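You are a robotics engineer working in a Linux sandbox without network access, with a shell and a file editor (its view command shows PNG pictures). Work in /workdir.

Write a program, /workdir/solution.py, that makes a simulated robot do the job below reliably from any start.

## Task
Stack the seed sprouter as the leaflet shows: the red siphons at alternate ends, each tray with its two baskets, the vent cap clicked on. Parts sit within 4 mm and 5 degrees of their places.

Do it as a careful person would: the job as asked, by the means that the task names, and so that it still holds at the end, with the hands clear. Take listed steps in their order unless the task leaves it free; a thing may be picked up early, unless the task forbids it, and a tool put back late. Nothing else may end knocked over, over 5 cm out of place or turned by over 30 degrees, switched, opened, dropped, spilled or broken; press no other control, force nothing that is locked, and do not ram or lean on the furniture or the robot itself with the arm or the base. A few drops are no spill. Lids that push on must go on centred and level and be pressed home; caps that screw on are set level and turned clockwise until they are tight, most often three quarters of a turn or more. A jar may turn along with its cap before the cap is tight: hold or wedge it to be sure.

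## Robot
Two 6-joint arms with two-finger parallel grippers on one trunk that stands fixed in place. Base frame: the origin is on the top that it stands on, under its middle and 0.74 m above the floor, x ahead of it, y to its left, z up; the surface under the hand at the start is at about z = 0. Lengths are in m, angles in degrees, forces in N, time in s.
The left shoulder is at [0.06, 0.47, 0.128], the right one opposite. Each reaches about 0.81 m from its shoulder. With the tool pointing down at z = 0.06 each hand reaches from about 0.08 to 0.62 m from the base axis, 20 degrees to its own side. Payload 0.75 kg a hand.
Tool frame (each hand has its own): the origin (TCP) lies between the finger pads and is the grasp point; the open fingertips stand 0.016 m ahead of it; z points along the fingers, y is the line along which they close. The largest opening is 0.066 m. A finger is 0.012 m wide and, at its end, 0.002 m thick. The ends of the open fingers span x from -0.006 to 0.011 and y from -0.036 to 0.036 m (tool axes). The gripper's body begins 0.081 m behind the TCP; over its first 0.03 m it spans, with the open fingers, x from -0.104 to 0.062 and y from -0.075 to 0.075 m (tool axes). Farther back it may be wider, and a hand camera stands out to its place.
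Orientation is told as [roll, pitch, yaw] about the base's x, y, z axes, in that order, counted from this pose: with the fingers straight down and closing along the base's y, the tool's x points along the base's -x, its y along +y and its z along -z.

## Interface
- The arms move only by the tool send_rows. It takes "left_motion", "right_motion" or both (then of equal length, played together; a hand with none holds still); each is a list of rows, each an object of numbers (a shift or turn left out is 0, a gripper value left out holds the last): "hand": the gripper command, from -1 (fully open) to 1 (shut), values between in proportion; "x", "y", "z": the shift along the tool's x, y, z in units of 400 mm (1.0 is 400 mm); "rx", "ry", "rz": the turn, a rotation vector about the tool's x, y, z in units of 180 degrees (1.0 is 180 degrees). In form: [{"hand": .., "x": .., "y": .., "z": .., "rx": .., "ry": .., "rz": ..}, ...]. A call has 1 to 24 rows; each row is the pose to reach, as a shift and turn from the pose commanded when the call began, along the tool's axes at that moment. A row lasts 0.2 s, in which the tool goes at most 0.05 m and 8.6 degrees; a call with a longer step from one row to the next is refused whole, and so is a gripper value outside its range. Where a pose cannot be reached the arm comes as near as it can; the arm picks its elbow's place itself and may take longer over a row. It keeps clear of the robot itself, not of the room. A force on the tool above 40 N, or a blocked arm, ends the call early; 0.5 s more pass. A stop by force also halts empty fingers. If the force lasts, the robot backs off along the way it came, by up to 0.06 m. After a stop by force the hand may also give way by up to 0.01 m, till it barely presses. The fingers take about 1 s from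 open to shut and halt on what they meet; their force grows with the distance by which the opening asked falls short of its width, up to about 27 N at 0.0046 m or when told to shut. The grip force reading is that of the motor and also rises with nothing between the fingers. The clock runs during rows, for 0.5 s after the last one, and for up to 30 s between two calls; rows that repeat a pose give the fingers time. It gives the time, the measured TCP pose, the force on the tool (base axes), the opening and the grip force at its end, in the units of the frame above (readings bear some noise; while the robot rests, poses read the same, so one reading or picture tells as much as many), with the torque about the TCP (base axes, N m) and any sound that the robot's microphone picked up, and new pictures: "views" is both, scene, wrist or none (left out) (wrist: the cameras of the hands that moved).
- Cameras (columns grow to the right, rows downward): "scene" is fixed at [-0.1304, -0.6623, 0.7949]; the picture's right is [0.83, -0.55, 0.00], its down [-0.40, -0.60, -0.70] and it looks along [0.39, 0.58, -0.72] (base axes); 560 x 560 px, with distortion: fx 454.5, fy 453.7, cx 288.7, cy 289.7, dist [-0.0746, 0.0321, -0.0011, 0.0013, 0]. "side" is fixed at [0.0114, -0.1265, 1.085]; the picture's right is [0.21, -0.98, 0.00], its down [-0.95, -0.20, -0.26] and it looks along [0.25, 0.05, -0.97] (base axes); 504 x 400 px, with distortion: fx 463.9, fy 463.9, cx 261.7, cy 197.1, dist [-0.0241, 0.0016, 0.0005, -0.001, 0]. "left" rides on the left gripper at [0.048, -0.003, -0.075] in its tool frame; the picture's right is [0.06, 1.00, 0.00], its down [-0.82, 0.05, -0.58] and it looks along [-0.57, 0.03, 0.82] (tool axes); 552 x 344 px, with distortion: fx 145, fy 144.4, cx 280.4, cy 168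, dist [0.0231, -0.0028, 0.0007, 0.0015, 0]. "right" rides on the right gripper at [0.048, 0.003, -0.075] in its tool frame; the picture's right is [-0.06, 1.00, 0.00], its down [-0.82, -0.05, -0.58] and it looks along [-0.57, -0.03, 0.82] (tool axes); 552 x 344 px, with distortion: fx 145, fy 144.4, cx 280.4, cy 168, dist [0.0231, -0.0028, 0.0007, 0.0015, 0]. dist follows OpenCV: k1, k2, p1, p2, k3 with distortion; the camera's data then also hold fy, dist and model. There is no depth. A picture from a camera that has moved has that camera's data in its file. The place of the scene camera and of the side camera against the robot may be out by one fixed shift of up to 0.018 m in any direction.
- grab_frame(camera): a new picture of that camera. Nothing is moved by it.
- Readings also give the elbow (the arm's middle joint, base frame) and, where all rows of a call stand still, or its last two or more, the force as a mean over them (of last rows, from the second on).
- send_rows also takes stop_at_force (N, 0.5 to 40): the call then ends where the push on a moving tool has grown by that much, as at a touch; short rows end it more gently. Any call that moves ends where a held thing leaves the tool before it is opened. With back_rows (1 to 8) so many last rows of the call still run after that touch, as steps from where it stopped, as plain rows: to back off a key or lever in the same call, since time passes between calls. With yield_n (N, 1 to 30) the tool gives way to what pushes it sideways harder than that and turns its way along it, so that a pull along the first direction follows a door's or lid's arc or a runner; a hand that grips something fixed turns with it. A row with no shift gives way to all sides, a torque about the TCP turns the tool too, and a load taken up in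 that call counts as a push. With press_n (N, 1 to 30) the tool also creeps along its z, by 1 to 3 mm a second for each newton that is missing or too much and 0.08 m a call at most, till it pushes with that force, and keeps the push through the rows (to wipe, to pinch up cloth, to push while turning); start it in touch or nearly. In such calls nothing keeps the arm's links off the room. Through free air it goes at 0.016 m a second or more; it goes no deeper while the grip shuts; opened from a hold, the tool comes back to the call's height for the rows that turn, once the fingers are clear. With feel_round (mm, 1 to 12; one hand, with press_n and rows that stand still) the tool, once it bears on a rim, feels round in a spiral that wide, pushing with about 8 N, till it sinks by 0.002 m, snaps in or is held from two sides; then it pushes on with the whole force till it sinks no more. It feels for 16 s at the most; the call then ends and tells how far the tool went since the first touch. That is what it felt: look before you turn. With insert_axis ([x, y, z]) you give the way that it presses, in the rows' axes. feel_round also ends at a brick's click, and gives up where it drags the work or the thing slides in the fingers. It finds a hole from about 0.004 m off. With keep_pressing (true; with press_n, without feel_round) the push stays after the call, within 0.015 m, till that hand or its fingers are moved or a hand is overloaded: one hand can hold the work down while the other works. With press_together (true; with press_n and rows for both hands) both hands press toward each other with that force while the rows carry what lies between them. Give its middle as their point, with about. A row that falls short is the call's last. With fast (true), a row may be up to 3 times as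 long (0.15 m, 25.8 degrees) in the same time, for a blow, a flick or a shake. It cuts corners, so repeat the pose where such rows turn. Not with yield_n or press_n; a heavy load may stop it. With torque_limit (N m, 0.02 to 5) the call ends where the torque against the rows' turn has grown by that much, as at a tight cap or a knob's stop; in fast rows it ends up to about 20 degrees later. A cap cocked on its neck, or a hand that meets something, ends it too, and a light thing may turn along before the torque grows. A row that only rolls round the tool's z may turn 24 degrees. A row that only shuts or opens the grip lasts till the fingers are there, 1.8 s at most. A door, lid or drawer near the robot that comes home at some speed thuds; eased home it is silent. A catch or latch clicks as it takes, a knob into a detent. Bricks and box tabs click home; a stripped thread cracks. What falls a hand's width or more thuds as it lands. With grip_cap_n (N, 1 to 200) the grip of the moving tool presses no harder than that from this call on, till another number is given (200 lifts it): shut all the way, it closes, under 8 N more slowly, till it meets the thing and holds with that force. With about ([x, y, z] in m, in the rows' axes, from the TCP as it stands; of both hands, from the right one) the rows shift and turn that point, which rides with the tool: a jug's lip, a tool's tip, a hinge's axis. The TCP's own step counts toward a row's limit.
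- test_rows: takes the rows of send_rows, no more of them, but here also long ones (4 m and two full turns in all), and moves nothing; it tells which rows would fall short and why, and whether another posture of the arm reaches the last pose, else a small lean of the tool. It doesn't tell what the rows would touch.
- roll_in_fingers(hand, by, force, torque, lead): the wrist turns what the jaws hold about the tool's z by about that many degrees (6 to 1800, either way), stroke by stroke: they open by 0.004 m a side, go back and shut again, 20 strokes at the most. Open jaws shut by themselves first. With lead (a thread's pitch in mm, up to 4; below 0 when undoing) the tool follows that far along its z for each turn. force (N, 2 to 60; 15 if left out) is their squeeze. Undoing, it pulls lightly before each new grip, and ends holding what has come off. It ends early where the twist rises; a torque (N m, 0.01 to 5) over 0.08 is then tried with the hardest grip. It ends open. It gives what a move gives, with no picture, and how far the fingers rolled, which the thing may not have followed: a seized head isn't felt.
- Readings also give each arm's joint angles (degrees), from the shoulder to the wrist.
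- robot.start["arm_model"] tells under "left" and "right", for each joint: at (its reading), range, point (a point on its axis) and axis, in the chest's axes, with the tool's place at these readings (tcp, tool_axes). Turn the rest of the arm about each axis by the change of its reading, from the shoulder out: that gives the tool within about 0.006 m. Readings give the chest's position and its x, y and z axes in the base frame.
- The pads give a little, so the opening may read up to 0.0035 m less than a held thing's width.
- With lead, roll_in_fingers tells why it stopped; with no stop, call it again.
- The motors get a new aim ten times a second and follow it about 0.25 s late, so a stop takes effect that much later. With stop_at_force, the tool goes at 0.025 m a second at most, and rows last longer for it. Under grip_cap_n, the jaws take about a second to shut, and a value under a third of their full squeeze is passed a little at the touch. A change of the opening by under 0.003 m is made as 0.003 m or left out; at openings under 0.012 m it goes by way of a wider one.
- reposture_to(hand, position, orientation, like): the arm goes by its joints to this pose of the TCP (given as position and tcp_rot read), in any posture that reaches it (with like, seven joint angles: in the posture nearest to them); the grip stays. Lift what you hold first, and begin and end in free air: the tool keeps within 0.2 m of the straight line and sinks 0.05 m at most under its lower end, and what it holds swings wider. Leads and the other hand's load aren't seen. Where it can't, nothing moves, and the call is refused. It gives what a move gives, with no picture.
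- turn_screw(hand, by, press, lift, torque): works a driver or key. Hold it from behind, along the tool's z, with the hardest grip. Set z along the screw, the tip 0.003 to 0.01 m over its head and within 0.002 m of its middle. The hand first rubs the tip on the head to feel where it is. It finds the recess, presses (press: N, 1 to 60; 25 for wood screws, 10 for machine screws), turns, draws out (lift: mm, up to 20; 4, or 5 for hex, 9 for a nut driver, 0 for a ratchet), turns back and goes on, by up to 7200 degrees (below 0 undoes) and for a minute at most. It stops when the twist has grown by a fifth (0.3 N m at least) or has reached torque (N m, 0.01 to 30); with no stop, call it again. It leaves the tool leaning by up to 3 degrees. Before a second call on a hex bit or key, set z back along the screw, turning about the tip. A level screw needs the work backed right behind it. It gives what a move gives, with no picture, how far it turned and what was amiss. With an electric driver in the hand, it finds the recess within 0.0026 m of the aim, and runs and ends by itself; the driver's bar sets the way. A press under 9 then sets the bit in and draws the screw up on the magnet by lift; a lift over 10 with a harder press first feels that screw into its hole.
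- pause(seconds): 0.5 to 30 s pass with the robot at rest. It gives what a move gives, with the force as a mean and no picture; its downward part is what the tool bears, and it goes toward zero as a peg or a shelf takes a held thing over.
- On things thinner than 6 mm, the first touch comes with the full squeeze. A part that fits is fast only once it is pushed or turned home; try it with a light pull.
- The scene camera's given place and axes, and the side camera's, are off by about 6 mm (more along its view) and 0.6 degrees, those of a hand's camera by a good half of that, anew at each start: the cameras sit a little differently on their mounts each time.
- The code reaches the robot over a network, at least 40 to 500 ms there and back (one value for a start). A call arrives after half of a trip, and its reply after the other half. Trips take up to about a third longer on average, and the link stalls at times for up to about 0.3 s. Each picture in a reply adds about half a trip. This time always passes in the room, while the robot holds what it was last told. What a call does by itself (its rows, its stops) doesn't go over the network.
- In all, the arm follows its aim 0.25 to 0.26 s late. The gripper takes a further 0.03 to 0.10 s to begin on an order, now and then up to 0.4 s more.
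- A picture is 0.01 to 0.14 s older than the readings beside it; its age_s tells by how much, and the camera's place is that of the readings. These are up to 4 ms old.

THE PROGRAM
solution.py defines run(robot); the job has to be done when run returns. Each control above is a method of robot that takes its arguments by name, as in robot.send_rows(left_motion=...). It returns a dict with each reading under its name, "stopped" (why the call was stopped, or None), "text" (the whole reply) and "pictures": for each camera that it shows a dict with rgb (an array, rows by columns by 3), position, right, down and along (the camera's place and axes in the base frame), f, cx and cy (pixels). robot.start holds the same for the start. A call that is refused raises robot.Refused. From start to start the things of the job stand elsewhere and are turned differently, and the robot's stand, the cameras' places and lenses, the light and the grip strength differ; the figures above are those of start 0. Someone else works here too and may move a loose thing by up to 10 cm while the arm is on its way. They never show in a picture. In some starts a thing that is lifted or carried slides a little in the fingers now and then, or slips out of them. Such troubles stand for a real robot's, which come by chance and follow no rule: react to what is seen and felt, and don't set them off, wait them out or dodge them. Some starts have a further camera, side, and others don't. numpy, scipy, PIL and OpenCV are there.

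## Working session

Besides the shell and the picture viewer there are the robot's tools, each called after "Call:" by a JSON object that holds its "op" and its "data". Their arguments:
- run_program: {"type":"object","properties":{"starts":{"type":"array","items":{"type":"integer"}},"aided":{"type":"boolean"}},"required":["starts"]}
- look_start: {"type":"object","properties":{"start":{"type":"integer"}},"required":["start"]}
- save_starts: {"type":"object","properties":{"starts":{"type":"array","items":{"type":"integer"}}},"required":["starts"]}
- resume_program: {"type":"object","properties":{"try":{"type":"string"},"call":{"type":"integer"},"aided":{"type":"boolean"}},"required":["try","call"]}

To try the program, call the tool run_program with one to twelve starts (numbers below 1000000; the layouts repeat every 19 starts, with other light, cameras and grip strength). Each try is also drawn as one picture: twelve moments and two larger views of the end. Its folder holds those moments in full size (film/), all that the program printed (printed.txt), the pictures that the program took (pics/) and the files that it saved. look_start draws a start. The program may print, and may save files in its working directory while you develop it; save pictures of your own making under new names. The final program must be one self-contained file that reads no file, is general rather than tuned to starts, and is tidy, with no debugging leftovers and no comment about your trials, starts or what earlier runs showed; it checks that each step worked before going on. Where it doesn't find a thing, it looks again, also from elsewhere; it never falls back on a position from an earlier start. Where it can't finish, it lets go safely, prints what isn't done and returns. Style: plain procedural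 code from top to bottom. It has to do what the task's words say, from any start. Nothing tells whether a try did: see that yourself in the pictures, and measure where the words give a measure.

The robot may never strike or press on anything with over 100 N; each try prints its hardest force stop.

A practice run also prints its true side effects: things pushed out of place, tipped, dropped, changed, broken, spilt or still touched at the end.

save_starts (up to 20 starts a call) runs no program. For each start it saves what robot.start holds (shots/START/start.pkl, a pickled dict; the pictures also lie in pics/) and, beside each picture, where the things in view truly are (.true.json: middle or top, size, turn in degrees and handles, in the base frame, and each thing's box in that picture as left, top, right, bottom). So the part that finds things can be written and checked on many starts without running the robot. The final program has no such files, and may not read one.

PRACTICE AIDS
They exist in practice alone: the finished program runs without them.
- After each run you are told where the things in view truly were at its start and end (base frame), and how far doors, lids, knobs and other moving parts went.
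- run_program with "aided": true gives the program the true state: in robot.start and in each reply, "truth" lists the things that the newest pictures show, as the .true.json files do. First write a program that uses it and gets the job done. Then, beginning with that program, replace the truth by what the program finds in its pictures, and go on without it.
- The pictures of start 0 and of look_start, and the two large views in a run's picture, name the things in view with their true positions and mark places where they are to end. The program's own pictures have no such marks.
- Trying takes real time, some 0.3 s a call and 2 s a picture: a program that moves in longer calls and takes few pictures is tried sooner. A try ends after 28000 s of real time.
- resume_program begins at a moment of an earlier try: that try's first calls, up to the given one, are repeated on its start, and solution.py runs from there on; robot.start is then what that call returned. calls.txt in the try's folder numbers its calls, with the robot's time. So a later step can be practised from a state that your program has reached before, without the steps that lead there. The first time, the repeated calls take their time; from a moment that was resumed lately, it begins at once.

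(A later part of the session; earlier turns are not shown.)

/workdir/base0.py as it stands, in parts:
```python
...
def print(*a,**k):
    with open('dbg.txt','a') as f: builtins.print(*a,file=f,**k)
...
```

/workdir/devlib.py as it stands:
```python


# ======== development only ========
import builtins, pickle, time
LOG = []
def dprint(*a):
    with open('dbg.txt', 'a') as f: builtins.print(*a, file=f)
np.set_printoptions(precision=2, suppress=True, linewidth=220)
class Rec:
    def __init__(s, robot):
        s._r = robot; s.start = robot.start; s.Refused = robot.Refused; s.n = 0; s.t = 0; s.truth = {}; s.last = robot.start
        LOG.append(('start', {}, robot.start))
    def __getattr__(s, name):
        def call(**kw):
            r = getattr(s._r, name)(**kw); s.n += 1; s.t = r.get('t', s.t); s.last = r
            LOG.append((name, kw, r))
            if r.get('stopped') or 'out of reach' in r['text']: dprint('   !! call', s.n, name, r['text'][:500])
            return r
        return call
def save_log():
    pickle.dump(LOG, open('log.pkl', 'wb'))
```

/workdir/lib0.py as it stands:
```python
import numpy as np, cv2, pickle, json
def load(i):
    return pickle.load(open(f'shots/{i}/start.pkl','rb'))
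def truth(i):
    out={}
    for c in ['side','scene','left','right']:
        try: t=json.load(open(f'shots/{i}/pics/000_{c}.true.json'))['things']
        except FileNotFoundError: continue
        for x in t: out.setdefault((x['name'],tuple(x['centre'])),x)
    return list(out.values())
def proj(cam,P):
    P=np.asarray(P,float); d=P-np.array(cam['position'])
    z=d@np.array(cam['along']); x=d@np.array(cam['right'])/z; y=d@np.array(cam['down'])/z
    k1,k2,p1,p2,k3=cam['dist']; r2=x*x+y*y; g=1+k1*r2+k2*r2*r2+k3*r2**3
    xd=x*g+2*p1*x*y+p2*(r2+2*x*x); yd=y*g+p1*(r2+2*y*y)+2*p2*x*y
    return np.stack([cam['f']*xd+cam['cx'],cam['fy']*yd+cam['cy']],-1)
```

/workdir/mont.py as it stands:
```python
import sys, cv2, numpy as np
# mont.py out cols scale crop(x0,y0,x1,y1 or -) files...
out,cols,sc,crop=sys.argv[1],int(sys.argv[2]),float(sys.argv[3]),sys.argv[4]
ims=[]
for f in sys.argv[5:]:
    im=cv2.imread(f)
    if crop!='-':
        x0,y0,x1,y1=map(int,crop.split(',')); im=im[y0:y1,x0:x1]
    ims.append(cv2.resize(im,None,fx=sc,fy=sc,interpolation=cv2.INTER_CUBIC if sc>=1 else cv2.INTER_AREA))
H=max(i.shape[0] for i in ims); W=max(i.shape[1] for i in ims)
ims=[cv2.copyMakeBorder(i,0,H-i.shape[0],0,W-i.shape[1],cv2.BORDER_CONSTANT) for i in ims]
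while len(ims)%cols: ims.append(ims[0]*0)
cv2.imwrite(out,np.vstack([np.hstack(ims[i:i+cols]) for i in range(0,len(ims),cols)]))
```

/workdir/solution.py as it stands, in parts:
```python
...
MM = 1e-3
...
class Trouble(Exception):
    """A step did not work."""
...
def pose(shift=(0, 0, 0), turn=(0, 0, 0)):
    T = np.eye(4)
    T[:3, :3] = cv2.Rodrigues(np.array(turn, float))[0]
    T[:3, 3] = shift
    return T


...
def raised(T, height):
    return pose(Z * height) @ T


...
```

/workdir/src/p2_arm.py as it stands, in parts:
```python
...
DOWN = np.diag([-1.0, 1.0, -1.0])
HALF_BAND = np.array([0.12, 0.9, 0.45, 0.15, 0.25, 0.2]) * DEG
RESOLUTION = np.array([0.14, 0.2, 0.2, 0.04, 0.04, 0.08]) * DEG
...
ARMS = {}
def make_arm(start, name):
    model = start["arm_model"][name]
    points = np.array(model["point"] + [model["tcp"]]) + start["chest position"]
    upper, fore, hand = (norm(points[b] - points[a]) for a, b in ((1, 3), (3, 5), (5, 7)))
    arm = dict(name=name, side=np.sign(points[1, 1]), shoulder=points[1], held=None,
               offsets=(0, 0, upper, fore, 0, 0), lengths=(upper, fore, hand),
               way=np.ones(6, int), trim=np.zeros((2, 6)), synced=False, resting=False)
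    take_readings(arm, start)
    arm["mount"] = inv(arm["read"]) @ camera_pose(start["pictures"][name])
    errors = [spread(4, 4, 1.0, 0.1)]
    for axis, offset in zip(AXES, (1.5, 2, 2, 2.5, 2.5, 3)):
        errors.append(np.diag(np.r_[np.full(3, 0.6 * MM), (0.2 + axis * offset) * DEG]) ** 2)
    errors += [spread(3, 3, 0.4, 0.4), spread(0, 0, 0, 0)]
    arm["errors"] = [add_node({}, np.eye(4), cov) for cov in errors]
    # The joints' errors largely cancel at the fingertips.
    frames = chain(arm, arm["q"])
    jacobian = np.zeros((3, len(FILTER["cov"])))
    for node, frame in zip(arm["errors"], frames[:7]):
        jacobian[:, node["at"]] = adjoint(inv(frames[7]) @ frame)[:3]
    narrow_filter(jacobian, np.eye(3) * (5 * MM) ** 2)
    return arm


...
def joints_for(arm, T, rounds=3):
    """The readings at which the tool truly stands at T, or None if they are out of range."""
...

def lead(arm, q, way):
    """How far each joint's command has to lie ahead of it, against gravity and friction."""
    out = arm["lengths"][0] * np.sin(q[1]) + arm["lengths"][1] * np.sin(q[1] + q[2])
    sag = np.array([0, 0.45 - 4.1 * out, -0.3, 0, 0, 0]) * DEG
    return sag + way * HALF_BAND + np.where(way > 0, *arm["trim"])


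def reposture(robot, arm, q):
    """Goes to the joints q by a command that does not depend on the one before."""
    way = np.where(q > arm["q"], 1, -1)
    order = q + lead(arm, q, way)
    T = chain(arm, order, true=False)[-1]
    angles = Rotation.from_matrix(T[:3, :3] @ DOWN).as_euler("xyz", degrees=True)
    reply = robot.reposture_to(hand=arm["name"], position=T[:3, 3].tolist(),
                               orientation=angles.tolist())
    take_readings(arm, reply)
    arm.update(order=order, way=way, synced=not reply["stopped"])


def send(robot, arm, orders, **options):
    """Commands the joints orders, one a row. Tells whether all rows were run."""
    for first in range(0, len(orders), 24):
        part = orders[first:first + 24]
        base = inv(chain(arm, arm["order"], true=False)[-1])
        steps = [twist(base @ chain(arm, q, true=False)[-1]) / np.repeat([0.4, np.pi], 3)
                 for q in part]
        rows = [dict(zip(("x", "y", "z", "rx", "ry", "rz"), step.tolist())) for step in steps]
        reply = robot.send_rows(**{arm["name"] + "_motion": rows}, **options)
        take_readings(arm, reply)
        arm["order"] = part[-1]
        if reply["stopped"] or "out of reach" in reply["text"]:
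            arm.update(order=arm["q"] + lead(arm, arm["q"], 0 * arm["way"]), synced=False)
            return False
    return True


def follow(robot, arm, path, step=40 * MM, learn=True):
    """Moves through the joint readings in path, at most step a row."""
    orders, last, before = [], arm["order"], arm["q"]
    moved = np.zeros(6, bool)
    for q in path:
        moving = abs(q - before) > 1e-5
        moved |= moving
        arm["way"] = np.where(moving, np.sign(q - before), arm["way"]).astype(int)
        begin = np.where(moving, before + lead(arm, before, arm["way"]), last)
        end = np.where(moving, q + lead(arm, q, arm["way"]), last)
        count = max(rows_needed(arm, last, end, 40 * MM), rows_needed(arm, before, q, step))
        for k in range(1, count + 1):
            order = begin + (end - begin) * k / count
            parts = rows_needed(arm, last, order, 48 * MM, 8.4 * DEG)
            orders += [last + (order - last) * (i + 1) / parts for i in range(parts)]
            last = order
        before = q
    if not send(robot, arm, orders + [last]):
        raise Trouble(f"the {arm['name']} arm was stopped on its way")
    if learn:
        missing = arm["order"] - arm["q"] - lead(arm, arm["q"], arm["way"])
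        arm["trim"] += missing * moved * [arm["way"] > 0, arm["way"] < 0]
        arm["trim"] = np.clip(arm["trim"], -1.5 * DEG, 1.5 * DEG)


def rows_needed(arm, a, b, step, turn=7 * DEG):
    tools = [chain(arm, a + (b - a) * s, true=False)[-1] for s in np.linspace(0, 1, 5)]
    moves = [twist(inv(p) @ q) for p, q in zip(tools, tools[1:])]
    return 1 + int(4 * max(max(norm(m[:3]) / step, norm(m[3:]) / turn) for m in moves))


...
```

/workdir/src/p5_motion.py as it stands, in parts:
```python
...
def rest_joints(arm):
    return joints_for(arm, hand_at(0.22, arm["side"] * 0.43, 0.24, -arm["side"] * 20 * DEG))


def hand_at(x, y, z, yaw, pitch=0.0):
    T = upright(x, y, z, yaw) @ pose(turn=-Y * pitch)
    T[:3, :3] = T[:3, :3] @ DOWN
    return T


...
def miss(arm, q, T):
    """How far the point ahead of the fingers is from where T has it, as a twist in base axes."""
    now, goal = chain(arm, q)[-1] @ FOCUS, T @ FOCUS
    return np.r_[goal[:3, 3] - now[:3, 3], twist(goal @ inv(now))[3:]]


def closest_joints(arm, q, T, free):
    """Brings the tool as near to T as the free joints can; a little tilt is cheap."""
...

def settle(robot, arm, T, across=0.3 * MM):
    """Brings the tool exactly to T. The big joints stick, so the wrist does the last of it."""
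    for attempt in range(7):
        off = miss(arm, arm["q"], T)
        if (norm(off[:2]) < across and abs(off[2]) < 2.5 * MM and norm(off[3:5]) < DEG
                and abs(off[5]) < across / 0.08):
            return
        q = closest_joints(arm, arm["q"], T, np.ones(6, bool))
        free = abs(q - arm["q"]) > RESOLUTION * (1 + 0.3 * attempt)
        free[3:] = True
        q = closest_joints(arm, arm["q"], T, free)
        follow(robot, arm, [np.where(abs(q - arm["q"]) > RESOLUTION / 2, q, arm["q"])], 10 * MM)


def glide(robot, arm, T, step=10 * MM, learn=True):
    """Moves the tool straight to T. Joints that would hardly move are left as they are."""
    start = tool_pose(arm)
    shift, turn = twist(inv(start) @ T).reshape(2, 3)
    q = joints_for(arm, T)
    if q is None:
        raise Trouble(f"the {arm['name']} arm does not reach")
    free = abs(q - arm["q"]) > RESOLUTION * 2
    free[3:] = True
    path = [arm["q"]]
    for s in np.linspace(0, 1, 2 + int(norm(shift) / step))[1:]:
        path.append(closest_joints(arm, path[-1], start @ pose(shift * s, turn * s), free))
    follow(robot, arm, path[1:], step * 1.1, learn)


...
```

View /workdir/tmp/a.png

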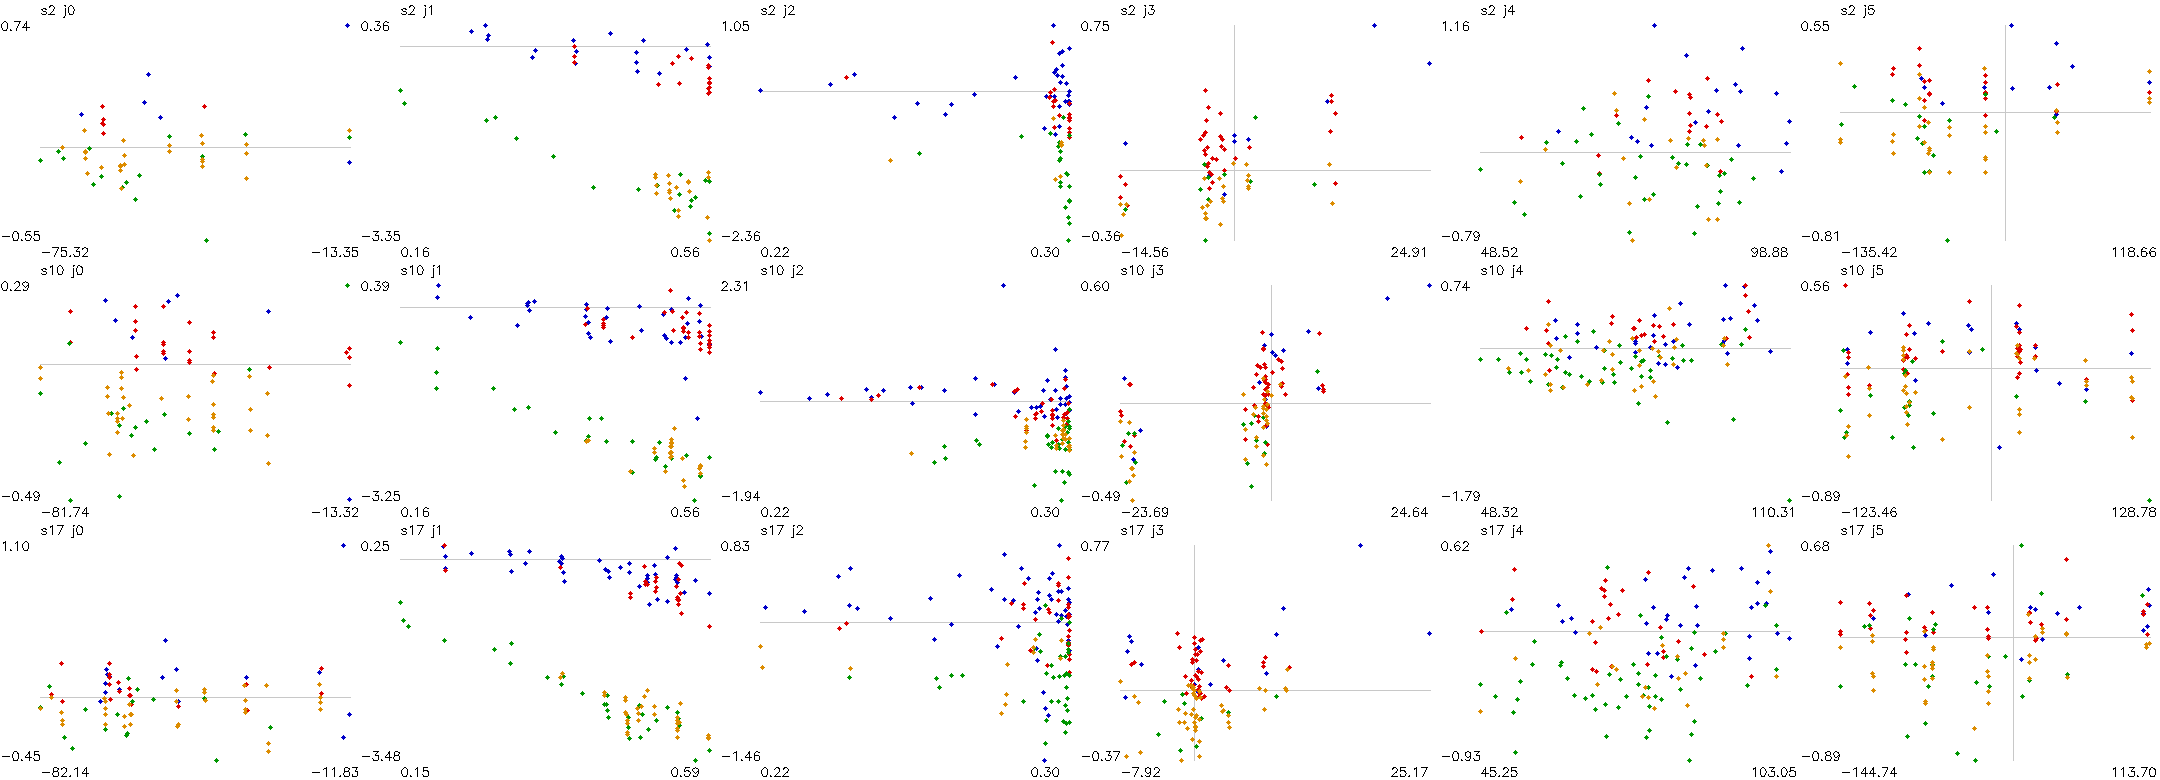

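```bash
cd /workdir && export OMP_NUM_THREADS=1 && cat > m2.py <<'E'
from devq import *
DEG=np.pi/180
M=pickle.load(open(f'runs/{sys.argv[1]}/moves.pkl','rb'))
f=lambda v:' '.join('%5.2f'%x if abs(x)>0.005 else '    .' for x in v/DEG)
for a,b in zip(sys.argv[2::2],sys.argv[3::2]):
  for m in M:
    if int(a)<=m['call']<=int(b): print(m['call'],'want',f(m['goal']-m['q0']),'| got',f(m['q1']-m['q0']),'| dord',f(m['o1']-m['o0']),'| lead',f(m['o1']-m['q1']))
  print()
E
python m2.py 011_start17 149 158 297 306 395 404 425 434
```

```text
149 want  0.96  3.49  1.97 -2.38 -2.05  0.41 | got  0.91  3.07  2.16 -2.22 -1.88  0.64 | dord  0.96  3.45  1.91 -2.38 -1.60  0.41 | lead  0.15 -0.34 -0.24 -0.31 -0.04 -0.02
151 want     .  0.87 -0.91     .  0.25 -0.19 | got -0.01  0.82 -0.10  0.05 -0.10 -0.39 | dord     .  0.86 -0.67     . -0.03 -0.36 | lead  0.16 -0.31 -0.81 -0.37  0.03  0.01
152 want     .     . -0.73 -0.03  0.26  0.19 | got  0.07  0.39 -1.32 -0.25  0.48 -0.01 | dord     .     . -0.73  0.02  0.26  0.16 | lead  0.09 -0.70 -0.22 -0.10 -0.19  0.18
153 want     . -0.34  0.50  0.04 -0.13  0.28 | got -0.02 -0.06  0.20  0.09  0.03  0.47 | dord     . -2.32  0.48  0.42  0.02  0.28 | lead  0.11 -2.96  0.06  0.23 -0.20 -0.01
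154 want     .     .     .     .  0.09 -0.21 | got     . -0.03 -0.02     .  0.05     . | dord     .     .     .     .  0.11 -0.20 | lead  0.11 -2.93  0.08  0.23 -0.15 -0.21
155 want     .     .     . -0.02  0.07 -0.21 | got  0.02 -0.08  0.22 -0.03 -0.02 -0.27 | dord     .     .     . -0.35  0.07 -0.21 | lead  0.09 -2.85 -0.14 -0.10 -0.06 -0.16
156 want     .     .     . -0.04 -0.13  0.08 | got     . -0.06  0.06  0.03 -0.23 -0.01 | dord     .     .     . -0.04 -0.27  0.23 | lead  0.09 -2.79 -0.21 -0.17 -0.10  0.09
157 want     .     .     . -0.06  0.05  0.09 | got -0.01 -0.04  0.04     .  0.01 -0.01 | dord     .     .     . -0.06  0.09  0.09 | lead  0.10 -2.75 -0.24 -0.24 -0.02  0.19
158 want     .  1.42     .     .     .     . | got  0.08  1.33  0.02 -0.20 -0.03  0.07 | dord     .  3.85     .     .     .     . | lead  0.02 -0.24 -0.26 -0.04  0.01  0.12

297 want  3.15  2.56  5.91  0.13 -8.15  2.99 | got  3.13  2.61  6.25  0.05 -8.72  3.09 | dord  3.15  2.51  7.11  0.13 -9.18  2.99 | lead  0.06 -0.23 -0.19  0.16 -0.01  0.08
299 want     . -0.84  0.96  0.21 -0.80 -0.15 | got -0.05 -0.39  0.41  0.39 -0.16 -0.37 | dord     . -3.07  0.96  0.21 -0.80 -0.53 | lead  0.11 -2.91  0.36 -0.02 -0.65 -0.07
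300 want     . -0.46  0.55 -0.07 -0.64  0.16 | got  0.02 -0.32  0.24 -0.03 -0.55  0.03 | dord     . -0.45  0.55 -0.18 -0.64  0.32 | lead  0.09 -3.04  0.68 -0.17 -0.74  0.22
301 want     .     .     . -0.08  0.25  0.16 | got -0.01 -0.38  0.59 -0.10  0.37 -0.01 | dord     .     .     . -0.08  1.44  0.16 | lead  0.10 -2.65  0.09 -0.15  0.33  0.38
302 want     .     .     .  0.03 -0.77  0.16 | got -0.01 -0.02 -0.07  0.05 -0.59  0.30 | dord     .     .     .  0.17 -1.84  0.16 | lead  0.10 -2.64  0.16 -0.03 -0.93  0.24
303 want     .     .     .     . -0.11 -0.15 | got  0.01  0.05 -0.03 -0.06 -0.74 -0.17 | dord     .     .     .     . -0.11 -0.46 | lead  0.09 -2.69  0.19  0.02 -0.30 -0.05
304 want     .     .     .  0.03  0.66     . | got  0.01 -0.28  0.42 -0.06  0.53     . | dord     .     .     . -0.03  1.29     . | lead  0.08 -2.40 -0.23  0.06  0.46 -0.05
305 want     .     .  0.20  0.07 -0.55  0.04 | got  0.02  0.05  0.40 -0.06 -0.32  0.02 | dord     .     .  1.11  0.07 -1.31  0.33 | lead  0.06 -2.45  0.48  0.19 -0.53  0.26
306 want     .  1.59     .     .     .     . | got  0.12  0.83  0.43  0.01 -0.41  0.10 | dord     .  3.80     .     .     .     . | lead -0.05  0.52  0.05  0.19 -0.12  0.17

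395 want -1.27 -0.61  9.84  2.97 -8.02 -0.20 | got -1.26 -0.64 10.02  2.78 -7.93  0.13 | dord -1.27 -0.63 10.55  2.97 -8.59 -0.30 | lead -0.12 -0.19  0.03  0.09 -0.51 -0.14
397 want -0.15 -1.48  2.21  0.52 -2.34     . | got -0.25 -1.21  1.87  0.54 -2.20 -0.20 | dord -0.15 -3.71  2.21  0.52 -2.34     . | lead -0.02 -2.69  0.38  0.06 -0.64  0.06
398 want     . -0.26  0.34  0.17 -0.13  0.11 | got -0.03 -0.39  0.41  0.03 -0.25  0.27 | dord     . -0.26  0.34  0.17 -0.13  0.33 | lead  0.01 -2.55  0.32  0.21 -0.53  0.13
399 want     .     .     .  0.20  0.04 -0.18 | got  0.05 -0.14  0.43  0.47 -0.09 -0.23 | dord     .     .     .  0.20  0.73 -0.45 | lead -0.05 -2.41 -0.11 -0.07  0.28 -0.09
400 want     .     .     . -0.38 -0.23  0.11 | got -0.04 -0.07  0.06  0.06 -0.08  0.26 | dord     .     .     . -0.06 -1.05  0.33 | lead -0.01 -2.34 -0.17 -0.19 -0.68 -0.02
401 want     .     .     . -0.36 -0.26 -0.18 | got  0.05 -0.05  0.05 -0.64 -0.67     . | dord     .     .     . -0.36 -0.26 -0.25 | lead -0.06 -2.30 -0.22  0.09 -0.27 -0.27
402 want     .     .     .  0.18  0.33 -0.14 | got -0.05     .  0.04  0.05  0.25 -0.44 | dord     .     .     .  0.02  0.89 -0.14 | lead -0.01 -2.30 -0.26  0.06  0.36  0.03
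403 want     .     .     .  0.22  0.08  0.26 | got     . -0.02 -0.03     .  0.40  0.01 | dord     .     .     .  0.22  0.08  0.20 | lead -0.01 -2.28 -0.24  0.28  0.04  0.23
404 want     .  1.86     .     .     .     . | got  0.06  2.01 -0.02  0.14  0.14  0.07 | dord     .  3.95     .     .     .     . | lead -0.07 -0.33 -0.22  0.14 -0.11  0.15

425 want -2.24  4.14  1.09  0.94 -5.63 -1.60 | got -2.03  4.06  1.38  1.08 -5.54 -1.68 | dord -2.21  4.05  1.95  0.94 -6.15 -1.60 | lead -0.23 -0.47 -0.06  0.07 -0.53 -0.32
427 want -0.42 -0.96  1.50  0.12 -1.72 -0.08 | got -0.43 -0.63  1.54  0.23 -2.03 -0.15 | dord -0.42 -2.98  1.50  0.12 -1.72 -0.08 | lead -0.22 -2.81 -0.10 -0.03 -0.22 -0.25
428 want     . -0.35     . -0.07  0.26  0.07 | got -0.06 -0.46  0.20  0.07 -0.06  0.18 | dord     . -0.34     . -0.03  0.57  0.47 | lead -0.16 -2.69 -0.30 -0.13  0.40  0.04
429 want     .     .     .     .  0.11 -0.13 | got  0.02  0.03 -0.10 -0.11  0.40 -0.04 | dord     .     .     .     .  0.11 -0.41 | lead -0.18 -2.72 -0.20 -0.02  0.11 -0.34
430 want     .     .     .  0.05 -0.19 -0.08 | got -0.03 -0.06  0.02  0.12     . -0.43 | dord     .     .     .  0.03 -0.53 -0.08 | lead -0.15 -2.66 -0.22 -0.10 -0.42  0.02
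431 want     .     .     .     . -0.23  0.34 | got -0.04 -0.13  0.35 -0.03 -0.73  0.42 | dord     .     .     .     . -0.23  0.36 | lead -0.11 -2.53 -0.57 -0.07  0.08 -0.05
432 want     .     .     .  0.12  0.16 -0.07 | got     . -0.02 -0.01     .  0.03 -0.01 | dord     .     .     .  0.09  0.19     . | lead -0.10 -2.51 -0.56  0.02  0.25 -0.04
433 want     .     .     .  0.13  0.14 -0.07 | got -0.09 -0.04 -0.04  0.20  0.31 -0.10 | dord     .     .     .  0.13  0.14 -0.07 | lead -0.01 -2.47 -0.52 -0.05  0.08 -0.01
434 want     .  1.67     .     .     .     . | got  0.01  1.06 -0.17 -0.08  0.02  0.06 | dord     .  3.67     .     .     .     . | lead -0.02  0.13 -0.36  0.03  0.06 -0.07
```

```bash
cd /workdir && export OMP_NUM_THREADS=1 && python - <<'E'
p='src/p2_arm.py'; s=open(p).read()
a=s.index('HALF_BAND = '); b=s.index('OPEN = ')
s=s[:a]+s[b:]
a=s.index('def lead('); b=s.index('def reposture(')
s=s[:a]+'''def lead(arm, q, way):
    """How far each joint's command has to lie from it to move it up (way 1), down (-1) or not (0)."""
    out = arm["lengths"][0] * np.sin(q[1]) + arm["lengths"][1] * np.sin(q[1] + q[2])
    up = np.array([0.1, 0.3 - 1.2 * out, 0, 0.15, 0.15, 0.12]) * DEG + arm["trim"][0]
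    down = np.array([-0.1, -0.15 - 5 * out, -0.8, -0.15, -0.3, -0.2]) * DEG + arm["trim"][1]
    return (up + down) / 2 + way * (up - down) / 2


'''+s[b:]
s=s.replace('''    way = np.where(q > arm["q"], 1, -1)
    order = q + lead(arm, q, way)
''','''    order = q + lead(arm, q, np.sign(q - arm["q"]))
''').replace('order=order, way=way, synced','order=order, synced').replace('way=np.ones(6, int), ','').replace('0 * arm["way"]','0')
a=s.index('def follow('); b=s.index('def rows_needed(')
s=s[:a]+'''def follow(robot, arm, path, step=40 * MM, learn=True):
    """Moves through the joint readings in path, at most step a row.

    A joint that is to stand still is commanded to the middle of its friction, where it sticks best.
    """
    orders, before = [arm["order"]], arm["q"]
    for q in path:
        way = np.sign(q - before) * (abs(q - before) > 1e-5)
        begin, end = before + lead(arm, before, way), q + lead(arm, q, way)
        count = rows_needed(arm, before, q, step)
        for order in np.linspace(begin, end, count + 1)[1:]:
            parts = rows_needed(arm, orders[-1], order, 48 * MM, 8.4 * DEG)
            orders += list(np.linspace(orders[-1], order, parts + 1)[1:])
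        before = q
    if not send(robot, arm, orders[1:] + orders[-1:]):
        raise Trouble(f"the {arm['name']} arm was stopped on its way")
    if learn:
        missing = np.clip(path[-1] - arm["q"], -0.6 * DEG, 0.6 * DEG)
        arm["trim"] += 0.3 * missing * [way > 0, way < 0]


'''+s[b:]
open(p,'w').write(s)
p='src/p5_motion.py'; s=open(p).read()
a=s.index('def settle('); b=s.index('def glide(')
s=s[:a]+'''JERK = np.array([0.15, 0.25, 0.35, 0.11, 0.13, 0.25]) * DEG
BACK = np.array([0, 0, 0, 0.7, 0.9, 0.7]) * DEG


def settle(robot, arm, T, slack=1.0):
    """Brings the tool exactly to T. The joints move in small jerks, so this takes a few tries."""
    for attempt in range(12):
        free = abs(closest_joints(arm, arm["q"], T, np.ones(6, bool)) - arm["q"]) > JERK * slack
        free[3:] = True
        change = closest_joints(arm, arm["q"], T, free) - arm["q"]
        change *= abs(change) > JERK * slack * (1 + 0.05 * attempt)
        if not change.any():
            return
        run_up = np.sign(change) * np.maximum(BACK - abs(change), 0)
        follow(robot, arm, [arm["q"] - run_up] * bool(run_up.any()) + [arm["q"] + change], 10 * MM)


'''+s[b:]
s=s.replace("RESOLUTION * 2","JERK")
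open(p,'w').write(s)
E
cat > ex7.py <<'E'

def run(robot):
    global BACK
    robot = Rec(robot); rng=np.random.default_rng(1)
    for name in ('left', 'right'): ARMS[name] = make_arm(robot.start, name)
    for arm in ARMS.values(): reposture(robot, arm, rest_joints(arm))
    arm=ARMS['left']; R=[]; f0=follow
    def f(robot,arm,path,*a,**k):
        q0=arm['q']; f0(robot,arm,path,*a,**k); R.append((mode,path[-1]-q0,arm['q']-path[-1]))
    globals()['follow']=f
    for T0 in (hand_at(0.3,0.05,0.16,0),hand_at(0.25,0.12,0.13,0)):
      for mode,b in enumerate(([0,0,0,0,0,0],[0,0,0,.7,.9,.7],[0,0,0,1.5,1.8,1.5])):
        BACK=np.array(b)*DEG; N=[];E=[]
        for i in range(10):
            T=pose(rng.normal(0,3,3)*MM)@T0
            f0(robot,arm,[joints_for(arm,raised(T,0.04))]); glide(robot,arm,T); n=robot.n; e0=miss(arm,arm['q'],T)
            settle(robot,arm,T); N.append(robot.n-n); E.append(np.r_[e0[:3],miss(arm,arm['q'],T)])
        dprint(mode,N,np.sqrt((np.array(E)**2).mean(0))*np.r_[np.full(6,1e3),np.full(3,57.3)])
    for m in range(3):
        W=np.array([r[1] for r in R if r[0]==m])/DEG; Er=np.array([r[2] for r in R if r[0]==m])/DEG
        for nm,sel in (('still',abs(W)<1e-6),('small',(abs(W)>1e-6)&(abs(W)<0.7)),('big',abs(W)>=0.7)):
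            dprint(m,nm,sel.sum(0),'rms',np.sqrt((Er**2*sel).sum(0)/(sel.sum(0)+1e-9)),'mean',(Er*np.sign(W)*sel).sum(0)/(sel.sum(0)+1e-9))
    dprint(arm['trim']/DEG)
E
cat src/p[1-5]*.py > tmp/x.py; cat >> tmp/x.py <<'E'
def reach(arm,T): return joints_for(arm,T)
E
cat tmp/x.py devlib.py ex7.py > solution.py
```

```text
(no output)
```

Call:
{"op": "run_program", "data": {"starts": [17,2], "aided": true}}

```text
start 17: the program ran to its end; ended at 330 s after 254 calls; force stops 0; side effects: none; picture: runs/012_start17/film.png
truly, at the start (base frame, m): sprouter dish middle [0.282, 0.023, 0.026], turned -85.0 degrees; sprouter tray middle [0.139, 0.251, 0.023], turned -31.0 degrees; siphon cap middle [0.118, 0.095, 0.015], turned -129.0 degrees; green seed basket middle [0.55, 0.312, 0.015], turned 59.0 degrees; green seed basket middle [0.533, 0.153, 0.015], turned -105.0 degrees; sprouter tray middle [0.13, -0.206, 0.023], turned -147.0 degrees; siphon cap middle [0.092, -0.084, 0.015], turned 131.0 degrees; orange seed basket middle [0.424, 0.117, 0.015], turned 10.0 degrees; orange seed basket middle [0.425, -0.012, 0.015], turned -23.0 degrees; sprouter tray middle [0.33, 0.291, 0.023], turned -88.0 degrees; siphon cap middle [0.162, 0.099, 0.015], turned -104.0 degrees; purple seed basket middle [0.451, -0.148, 0.015], turned 8.0 degrees; purple seed basket middle [0.415, -0.378, 0.015], turned 151.0 degrees; sprouter lid middle [0.306, -0.204, 0.014], turned -100.0 degrees; vent cap middle [0.098, -0.032, 0.011], turned 145.0 degrees; sprouter leaflet middle [0.604, -0.24, 0.133], turned -90.0 degrees
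truly, at the end (base frame, m): sprouter dish middle [0.282, 0.023, 0.026], turned -85.0 degrees; sprouter tray middle [0.139, 0.251, 0.023], turned -31.0 degrees; siphon cap middle [0.118, 0.095, 0.015], turned -129.0 degrees; green seed basket middle [0.55, 0.312, 0.015], turned 59.0 degrees; green seed basket middle [0.533, 0.153, 0.015], turned -105.0 degrees; sprouter tray middle [0.13, -0.206, 0.023], turned -147.0 degrees; siphon cap middle [0.092, -0.084, 0.015], turned 131.0 degrees; orange seed basket middle [0.424, 0.117, 0.015], turned 10.0 degrees; orange seed basket middle [0.425, -0.012, 0.015], turned -23.0 degrees; sprouter tray middle [0.33, 0.291, 0.023], turned -88.0 degrees; siphon cap middle [0.162, 0.099, 0.015], turned -104.0 degrees; purple seed basket middle [0.451, -0.148, 0.015], turned 8.0 degrees; purple seed basket middle [0.415, -0.378, 0.015], turned 151.0 degrees; sprouter lid middle [0.306, -0.204, 0.014], turned -100.0 degrees; vent cap middle [0.098, -0.032, 0.011], turned 145.0 degrees

start 2: the program ran to its end; ended at 335 s after 264 calls; force stops 0; side effects: none; picture: runs/012_start2/film.png
truly, at the start (base frame, m): sprouter dish middle [0.316, -0.013, 0.026], turned -88.0 degrees; sprouter tray middle [0.226, 0.231, 0.023], turned -95.0 degrees; siphon cap middle [0.226, 0.022, 0.015], turned 97.0 degrees; green seed basket middle [0.511, 0.349, 0.015], turned 31.0 degrees; green seed basket middle [0.539, 0.137, 0.015], turned -109.0 degrees; sprouter tray middle [0.264, -0.261, 0.023], turned -92.0 degrees; siphon cap middle [0.175, 0.101, 0.015], turned 140.0 degrees; orange seed basket middle [0.468, 0.027, 0.015], turned -174.0 degrees; orange seed basket middle [0.467, -0.076, 0.015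], turned -83.0 degrees; sprouter tray middle [0.353, 0.239, 0.023], turned -95.0 degrees; siphon cap middle [0.114, 0.082, 0.015], turned 154.0 degrees; purple seed basket middle [0.481, -0.244, 0.015], turned -9.0 degrees; purple seed basket middle [0.468, -0.409, 0.015], turned -64.0 degrees; sprouter lid middle [0.38, -0.221, 0.014], turned -87.0 degrees; vent cap middle [0.192, -0.057, 0.011], turned -179.0 degrees; sprouter leaflet middle [0.644, -0.189, 0.133], turned -89.0 degrees
truly, at the end (base frame, m): sprouter dish middle [0.316, -0.013, 0.026], turned -88.0 degrees; sprouter tray middle [0.226, 0.231, 0.023], turned -95.0 degrees; siphon cap middle [0.226, 0.022, 0.015], turned 97.0 degrees; green seed basket middle [0.511, 0.349, 0.015], turned 31.0 degrees; green seed basket middle [0.539, 0.137, 0.015], turned -109.0 degrees; sprouter tray middle [0.264, -0.261, 0.023], turned -92.0 degrees; siphon cap middle [0.175, 0.101, 0.015], turned 140.0 degrees; orange seed basket middle [0.468, 0.027, 0.015], turned -174.0 degrees; orange seed basket middle [0.467, -0.076, 0.015], turned -83.0 degrees; sprouter tray middle [0.353, 0.239, 0.023], turned -95.0 degrees; siphon cap middle [0.114, 0.082, 0.015], turned 154.0 degrees; purple seed basket middle [0.481, -0.244, 0.015], turned -9.0 degrees; purple seed basket middle [0.468, -0.409, 0.015], turned -64.0 degrees; sprouter lid middle [0.38, -0.221, 0.014], turned -87.0 degrees; vent cap middle [0.192, -0.057, 0.011], turned -179.0 degrees
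```

```bash
cd /workdir && cat runs/012_start*/dbg.txt
```

```text
0 [2, 1, 0, 1, 5, 8, 3, 1, 4, 3] [0.37 0.92 2.15 0.42 0.52 1.07 0.17 0.21 0.12]
1 [2, 0, 1, 4, 0, 1, 0, 2, 1, 5] [0.5  0.67 1.28 0.28 0.29 1.42 0.14 0.19 0.1 ]
2 [3, 6, 6, 2, 4, 1, 2, 1, 1, 1] [0.65 0.5  2.09 0.2  0.34 1.13 0.16 0.1  0.13]
0 [1, 8, 3, 0, 6, 0, 1, 0, 0, 3] [0.26 0.66 0.59 0.4  0.53 0.79 0.24 0.12 0.11]
1 [2, 0, 0, 0, 0, 5, 8, 0, 5, 1] [0.5  0.39 0.5  0.47 0.69 0.91 0.19 0.13 0.11]
2 [0, 1, 1, 2, 5, 1, 2, 0, 1, 5] [0.64 0.53 0.68 0.33 0.28 0.68 0.16 0.1  0.16]
0 still [63 50 40 20 21 49] rms [0.04 0.06 0.14 0.06 0.1  0.06] mean [0.   0.   0.   0.01 0.   0.  ]
0 small [ 7 10 10 50 29 21] rms [0.09 0.23 0.32 0.13 0.28 0.14] mean [-0.06 -0.11  0.01 -0.   -0.04  0.03]
0 big [ 0 10 20  0 20  0] rms [0.   0.15 0.32 0.   0.29 0.  ] mean [ 0.   -0.03  0.08  0.    0.06  0.  ]
1 still [46 37 33 16 19 33] rms [0.04 0.06 0.06 0.07 0.07 0.09] mean [ 0.  0.  0. -0.  0.  0.]
1 small [11 10  4 41 18 24] rms [0.12 0.16 0.27 0.12 0.21 0.16] mean [-0.04 -0.11 -0.25 -0.03 -0.05 -0.03]
1 big [ 0 10 20  0 20  0] rms [0.   0.14 0.23 0.   0.22 0.  ] mean [ 0.    0.01 -0.04  0.    0.03  0.  ]
2 still [59 48 38 23 19 40] rms [0.05 0.07 0.11 0.09 0.13 0.07] mean [0.   0.   0.   0.01 0.   0.  ]
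2 small [ 6  7  7 42 26 25] rms [0.1  0.17 0.16 0.13 0.23 0.19] mean [ 0.01 -0.1   0.04  0.   -0.01  0.06]
2 big [ 0 10 20  0 20  0] rms [0.   0.15 0.3  0.   0.29 0.  ] mean [ 0.    0.06 -0.04  0.   -0.02  0.  ]
[[-0.06 -0.07  0.09 -0.01  0.18  0.08]
 [-0.1   0.08 -0.03 -0.02  0.08 -0.11]]
0 [7, 1, 4, 2, 1, 1, 2, 2, 1, 1] [0.92 0.92 2.15 0.4  0.4  1.24 0.17 0.14 0.14]
1 [1, 5, 1, 2, 0, 3, 0, 1, 2, 1] [0.56 0.83 2.55 0.43 0.42 1.09 0.16 0.23 0.08]
2 [1, 4, 4, 1, 2, 4, 1, 1, 0, 7] [0.63 0.85 2.02 0.78 0.46 1.15 0.18 0.17 0.13]
0 [4, 4, 2, 3, 2, 6, 2, 5, 0, 4] [1.36 1.03 1.32 0.21 0.35 1.14 0.2  0.16 0.09]
1 [0, 4, 3, 1, 2, 1, 0, 0, 7, 4] [0.54 0.7  1.18 0.28 0.44 1.02 0.18 0.13 0.11]
2 [2, 6, 1, 1, 0, 6, 2, 1, 5, 1] [1.06 0.58 0.64 0.3  0.34 0.69 0.16 0.15 0.13]
0 still [52 51 44 18 29 39] rms [0.06 0.05 0.08 0.06 0.11 0.09] mean [0. 0. 0. 0. 0. 0.]
0 small [22 11  9 56 24 35] rms [0.15 0.25 0.37 0.15 0.2  0.24] mean [-0.12 -0.21 -0.25  0.   -0.03 -0.04]
0 big [ 0 12 21  0 21  0] rms [0.   0.32 0.4  0.   0.34 0.  ] mean [ 0.   -0.13  0.07  0.    0.06  0.  ]
1 still [46 37 33 11 19 29] rms [0.06 0.05 0.12 0.06 0.16 0.12] mean [ 0.  0.  0. -0.  0.  0.]
1 small [12 10  4 47 18 29] rms [0.13 0.25 0.35 0.15 0.23 0.2 ] mean [-0.01 -0.15 -0.06 -0.03 -0.04 -0.02]
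1 big [ 0 11 21  0 21  0] rms [0.   0.17 0.34 0.   0.31 0.  ] mean [ 0.   -0.01 -0.05  0.   -0.01  0.  ]
2 still [52 51 42 20 22 34] rms [0.07 0.04 0.12 0.07 0.09 0.11] mean [0. 0. 0. 0. 0. 0.]
2 small [18  9  7 50 27 36] rms [0.11 0.2  0.33 0.14 0.24 0.22] mean [ 0.02 -0.16  0.08 -0.01 -0.03  0.01]
2 big [ 0 10 21  0 21  0] rms [0.   0.17 0.24 0.   0.25 0.  ] mean [ 0.    0.01 -0.05  0.    0.01  0.  ]
[[-0.02  0.03  0.27  0.1  -0.19  0.04]
 [-0.1  -0.02  0.15  0.1  -0.13  0.02]]
```

```bash
cd /workdir && grep -A22 "PICK siphon \[0.086" runs/011_start17/dbg.txt | grep look | cut -c1-200; ls runs/011_start17/ov_3[7-9]* runs/011_start17/ov_4* | tr '\n' ' '; python mont.py tmp/a.png 4 1 300,60,820,460 runs/011_start17/ov_3[7-9]*.png runs/011_start17/ov_40*.png
```

```text
   look 376 thing 0.66/1.00 base    TRUE [0.092, -0.084] yaw 131.0 tilt 0 z [0.0, 0.029]
   look 378 thing 0.66/1.00 base    TRUE [0.092, -0.084] yaw 131.0 tilt 0 z [0.0, 0.029]
   look 388 thing 1.00/0.51 base   grip[  3.3   1.1   0.8 |  0.8  -2.5   0.5] TRUE [0.093, -0.084] yaw 131.0 tilt 0 z [0.0, 0.029]
   look 390 thing 0.89/0.51 base   grip[  3.8   1.2   0.4 |  1.7  -1.8   0.6] TRUE [0.092, -0.085] yaw 131.0 tilt 0 z [0.06, 0.089]
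   look 394 thing 1.00/0.51 base 1.00/0.32 rel[  0.1   0.8  66.0 |  3.1  -0.4   0.2] grip[  3.6   0.9   0.1 | -0.9  -3.0   1.1] TRUE [0.286, -0.039] yaw -61.0 tilt 4 z [0.202, 0.233]
   look 396 thing 1.00/0.20 base 1.00/0.23 rel[  1.0   0.3  19.4 |  0.0  -0.9   0.0] grip[  4.0   0.9  -0.1 | -1.0  -3.6   0.7] TRUE [0.286, -0.04] yaw -62.0 tilt 3 z [0.156, 0.186]
   look 406 thing - base 1.00/0.18 rel[  0.5   0.1   1.5 |  0.2   0.4  -0.0] grip[  4.1   0.9  -0.3 | -1.0  -3.6   0.7] TRUE [0.286, -0.04] yaw -62.0 tilt 5 z [0.138, 0.169]
   look 409 thing 0.96/1.00 base 1.00/0.32 rel[ -1.4  -0.3   0.1 | -0.6  -0.8  -0.1]  TRUE [0.286, -0.039] yaw -62.0 tilt 0 z [0.138, 0.167]
runs/011_start17/ov_372.png runs/011_start17/ov_376.png runs/011_start17/ov_378.png runs/011_start17/ov_388.png runs/011_start17/ov_390.png runs/011_start17/ov_394.png runs/011_start17/ov_396.png runs/011_start17/ov_406.png runs/011_start17/ov_409.png runs/011_start17/ov_413.png runs/011_start17/ov_415.png runs/011_start17/ov_418.png runs/011_start17/ov_420.png runs/011_start17/ov_424.png runs/011_start17/ov_426.png runs/011_start17/ov_435.png runs/011_start17/ov_438.png 
```

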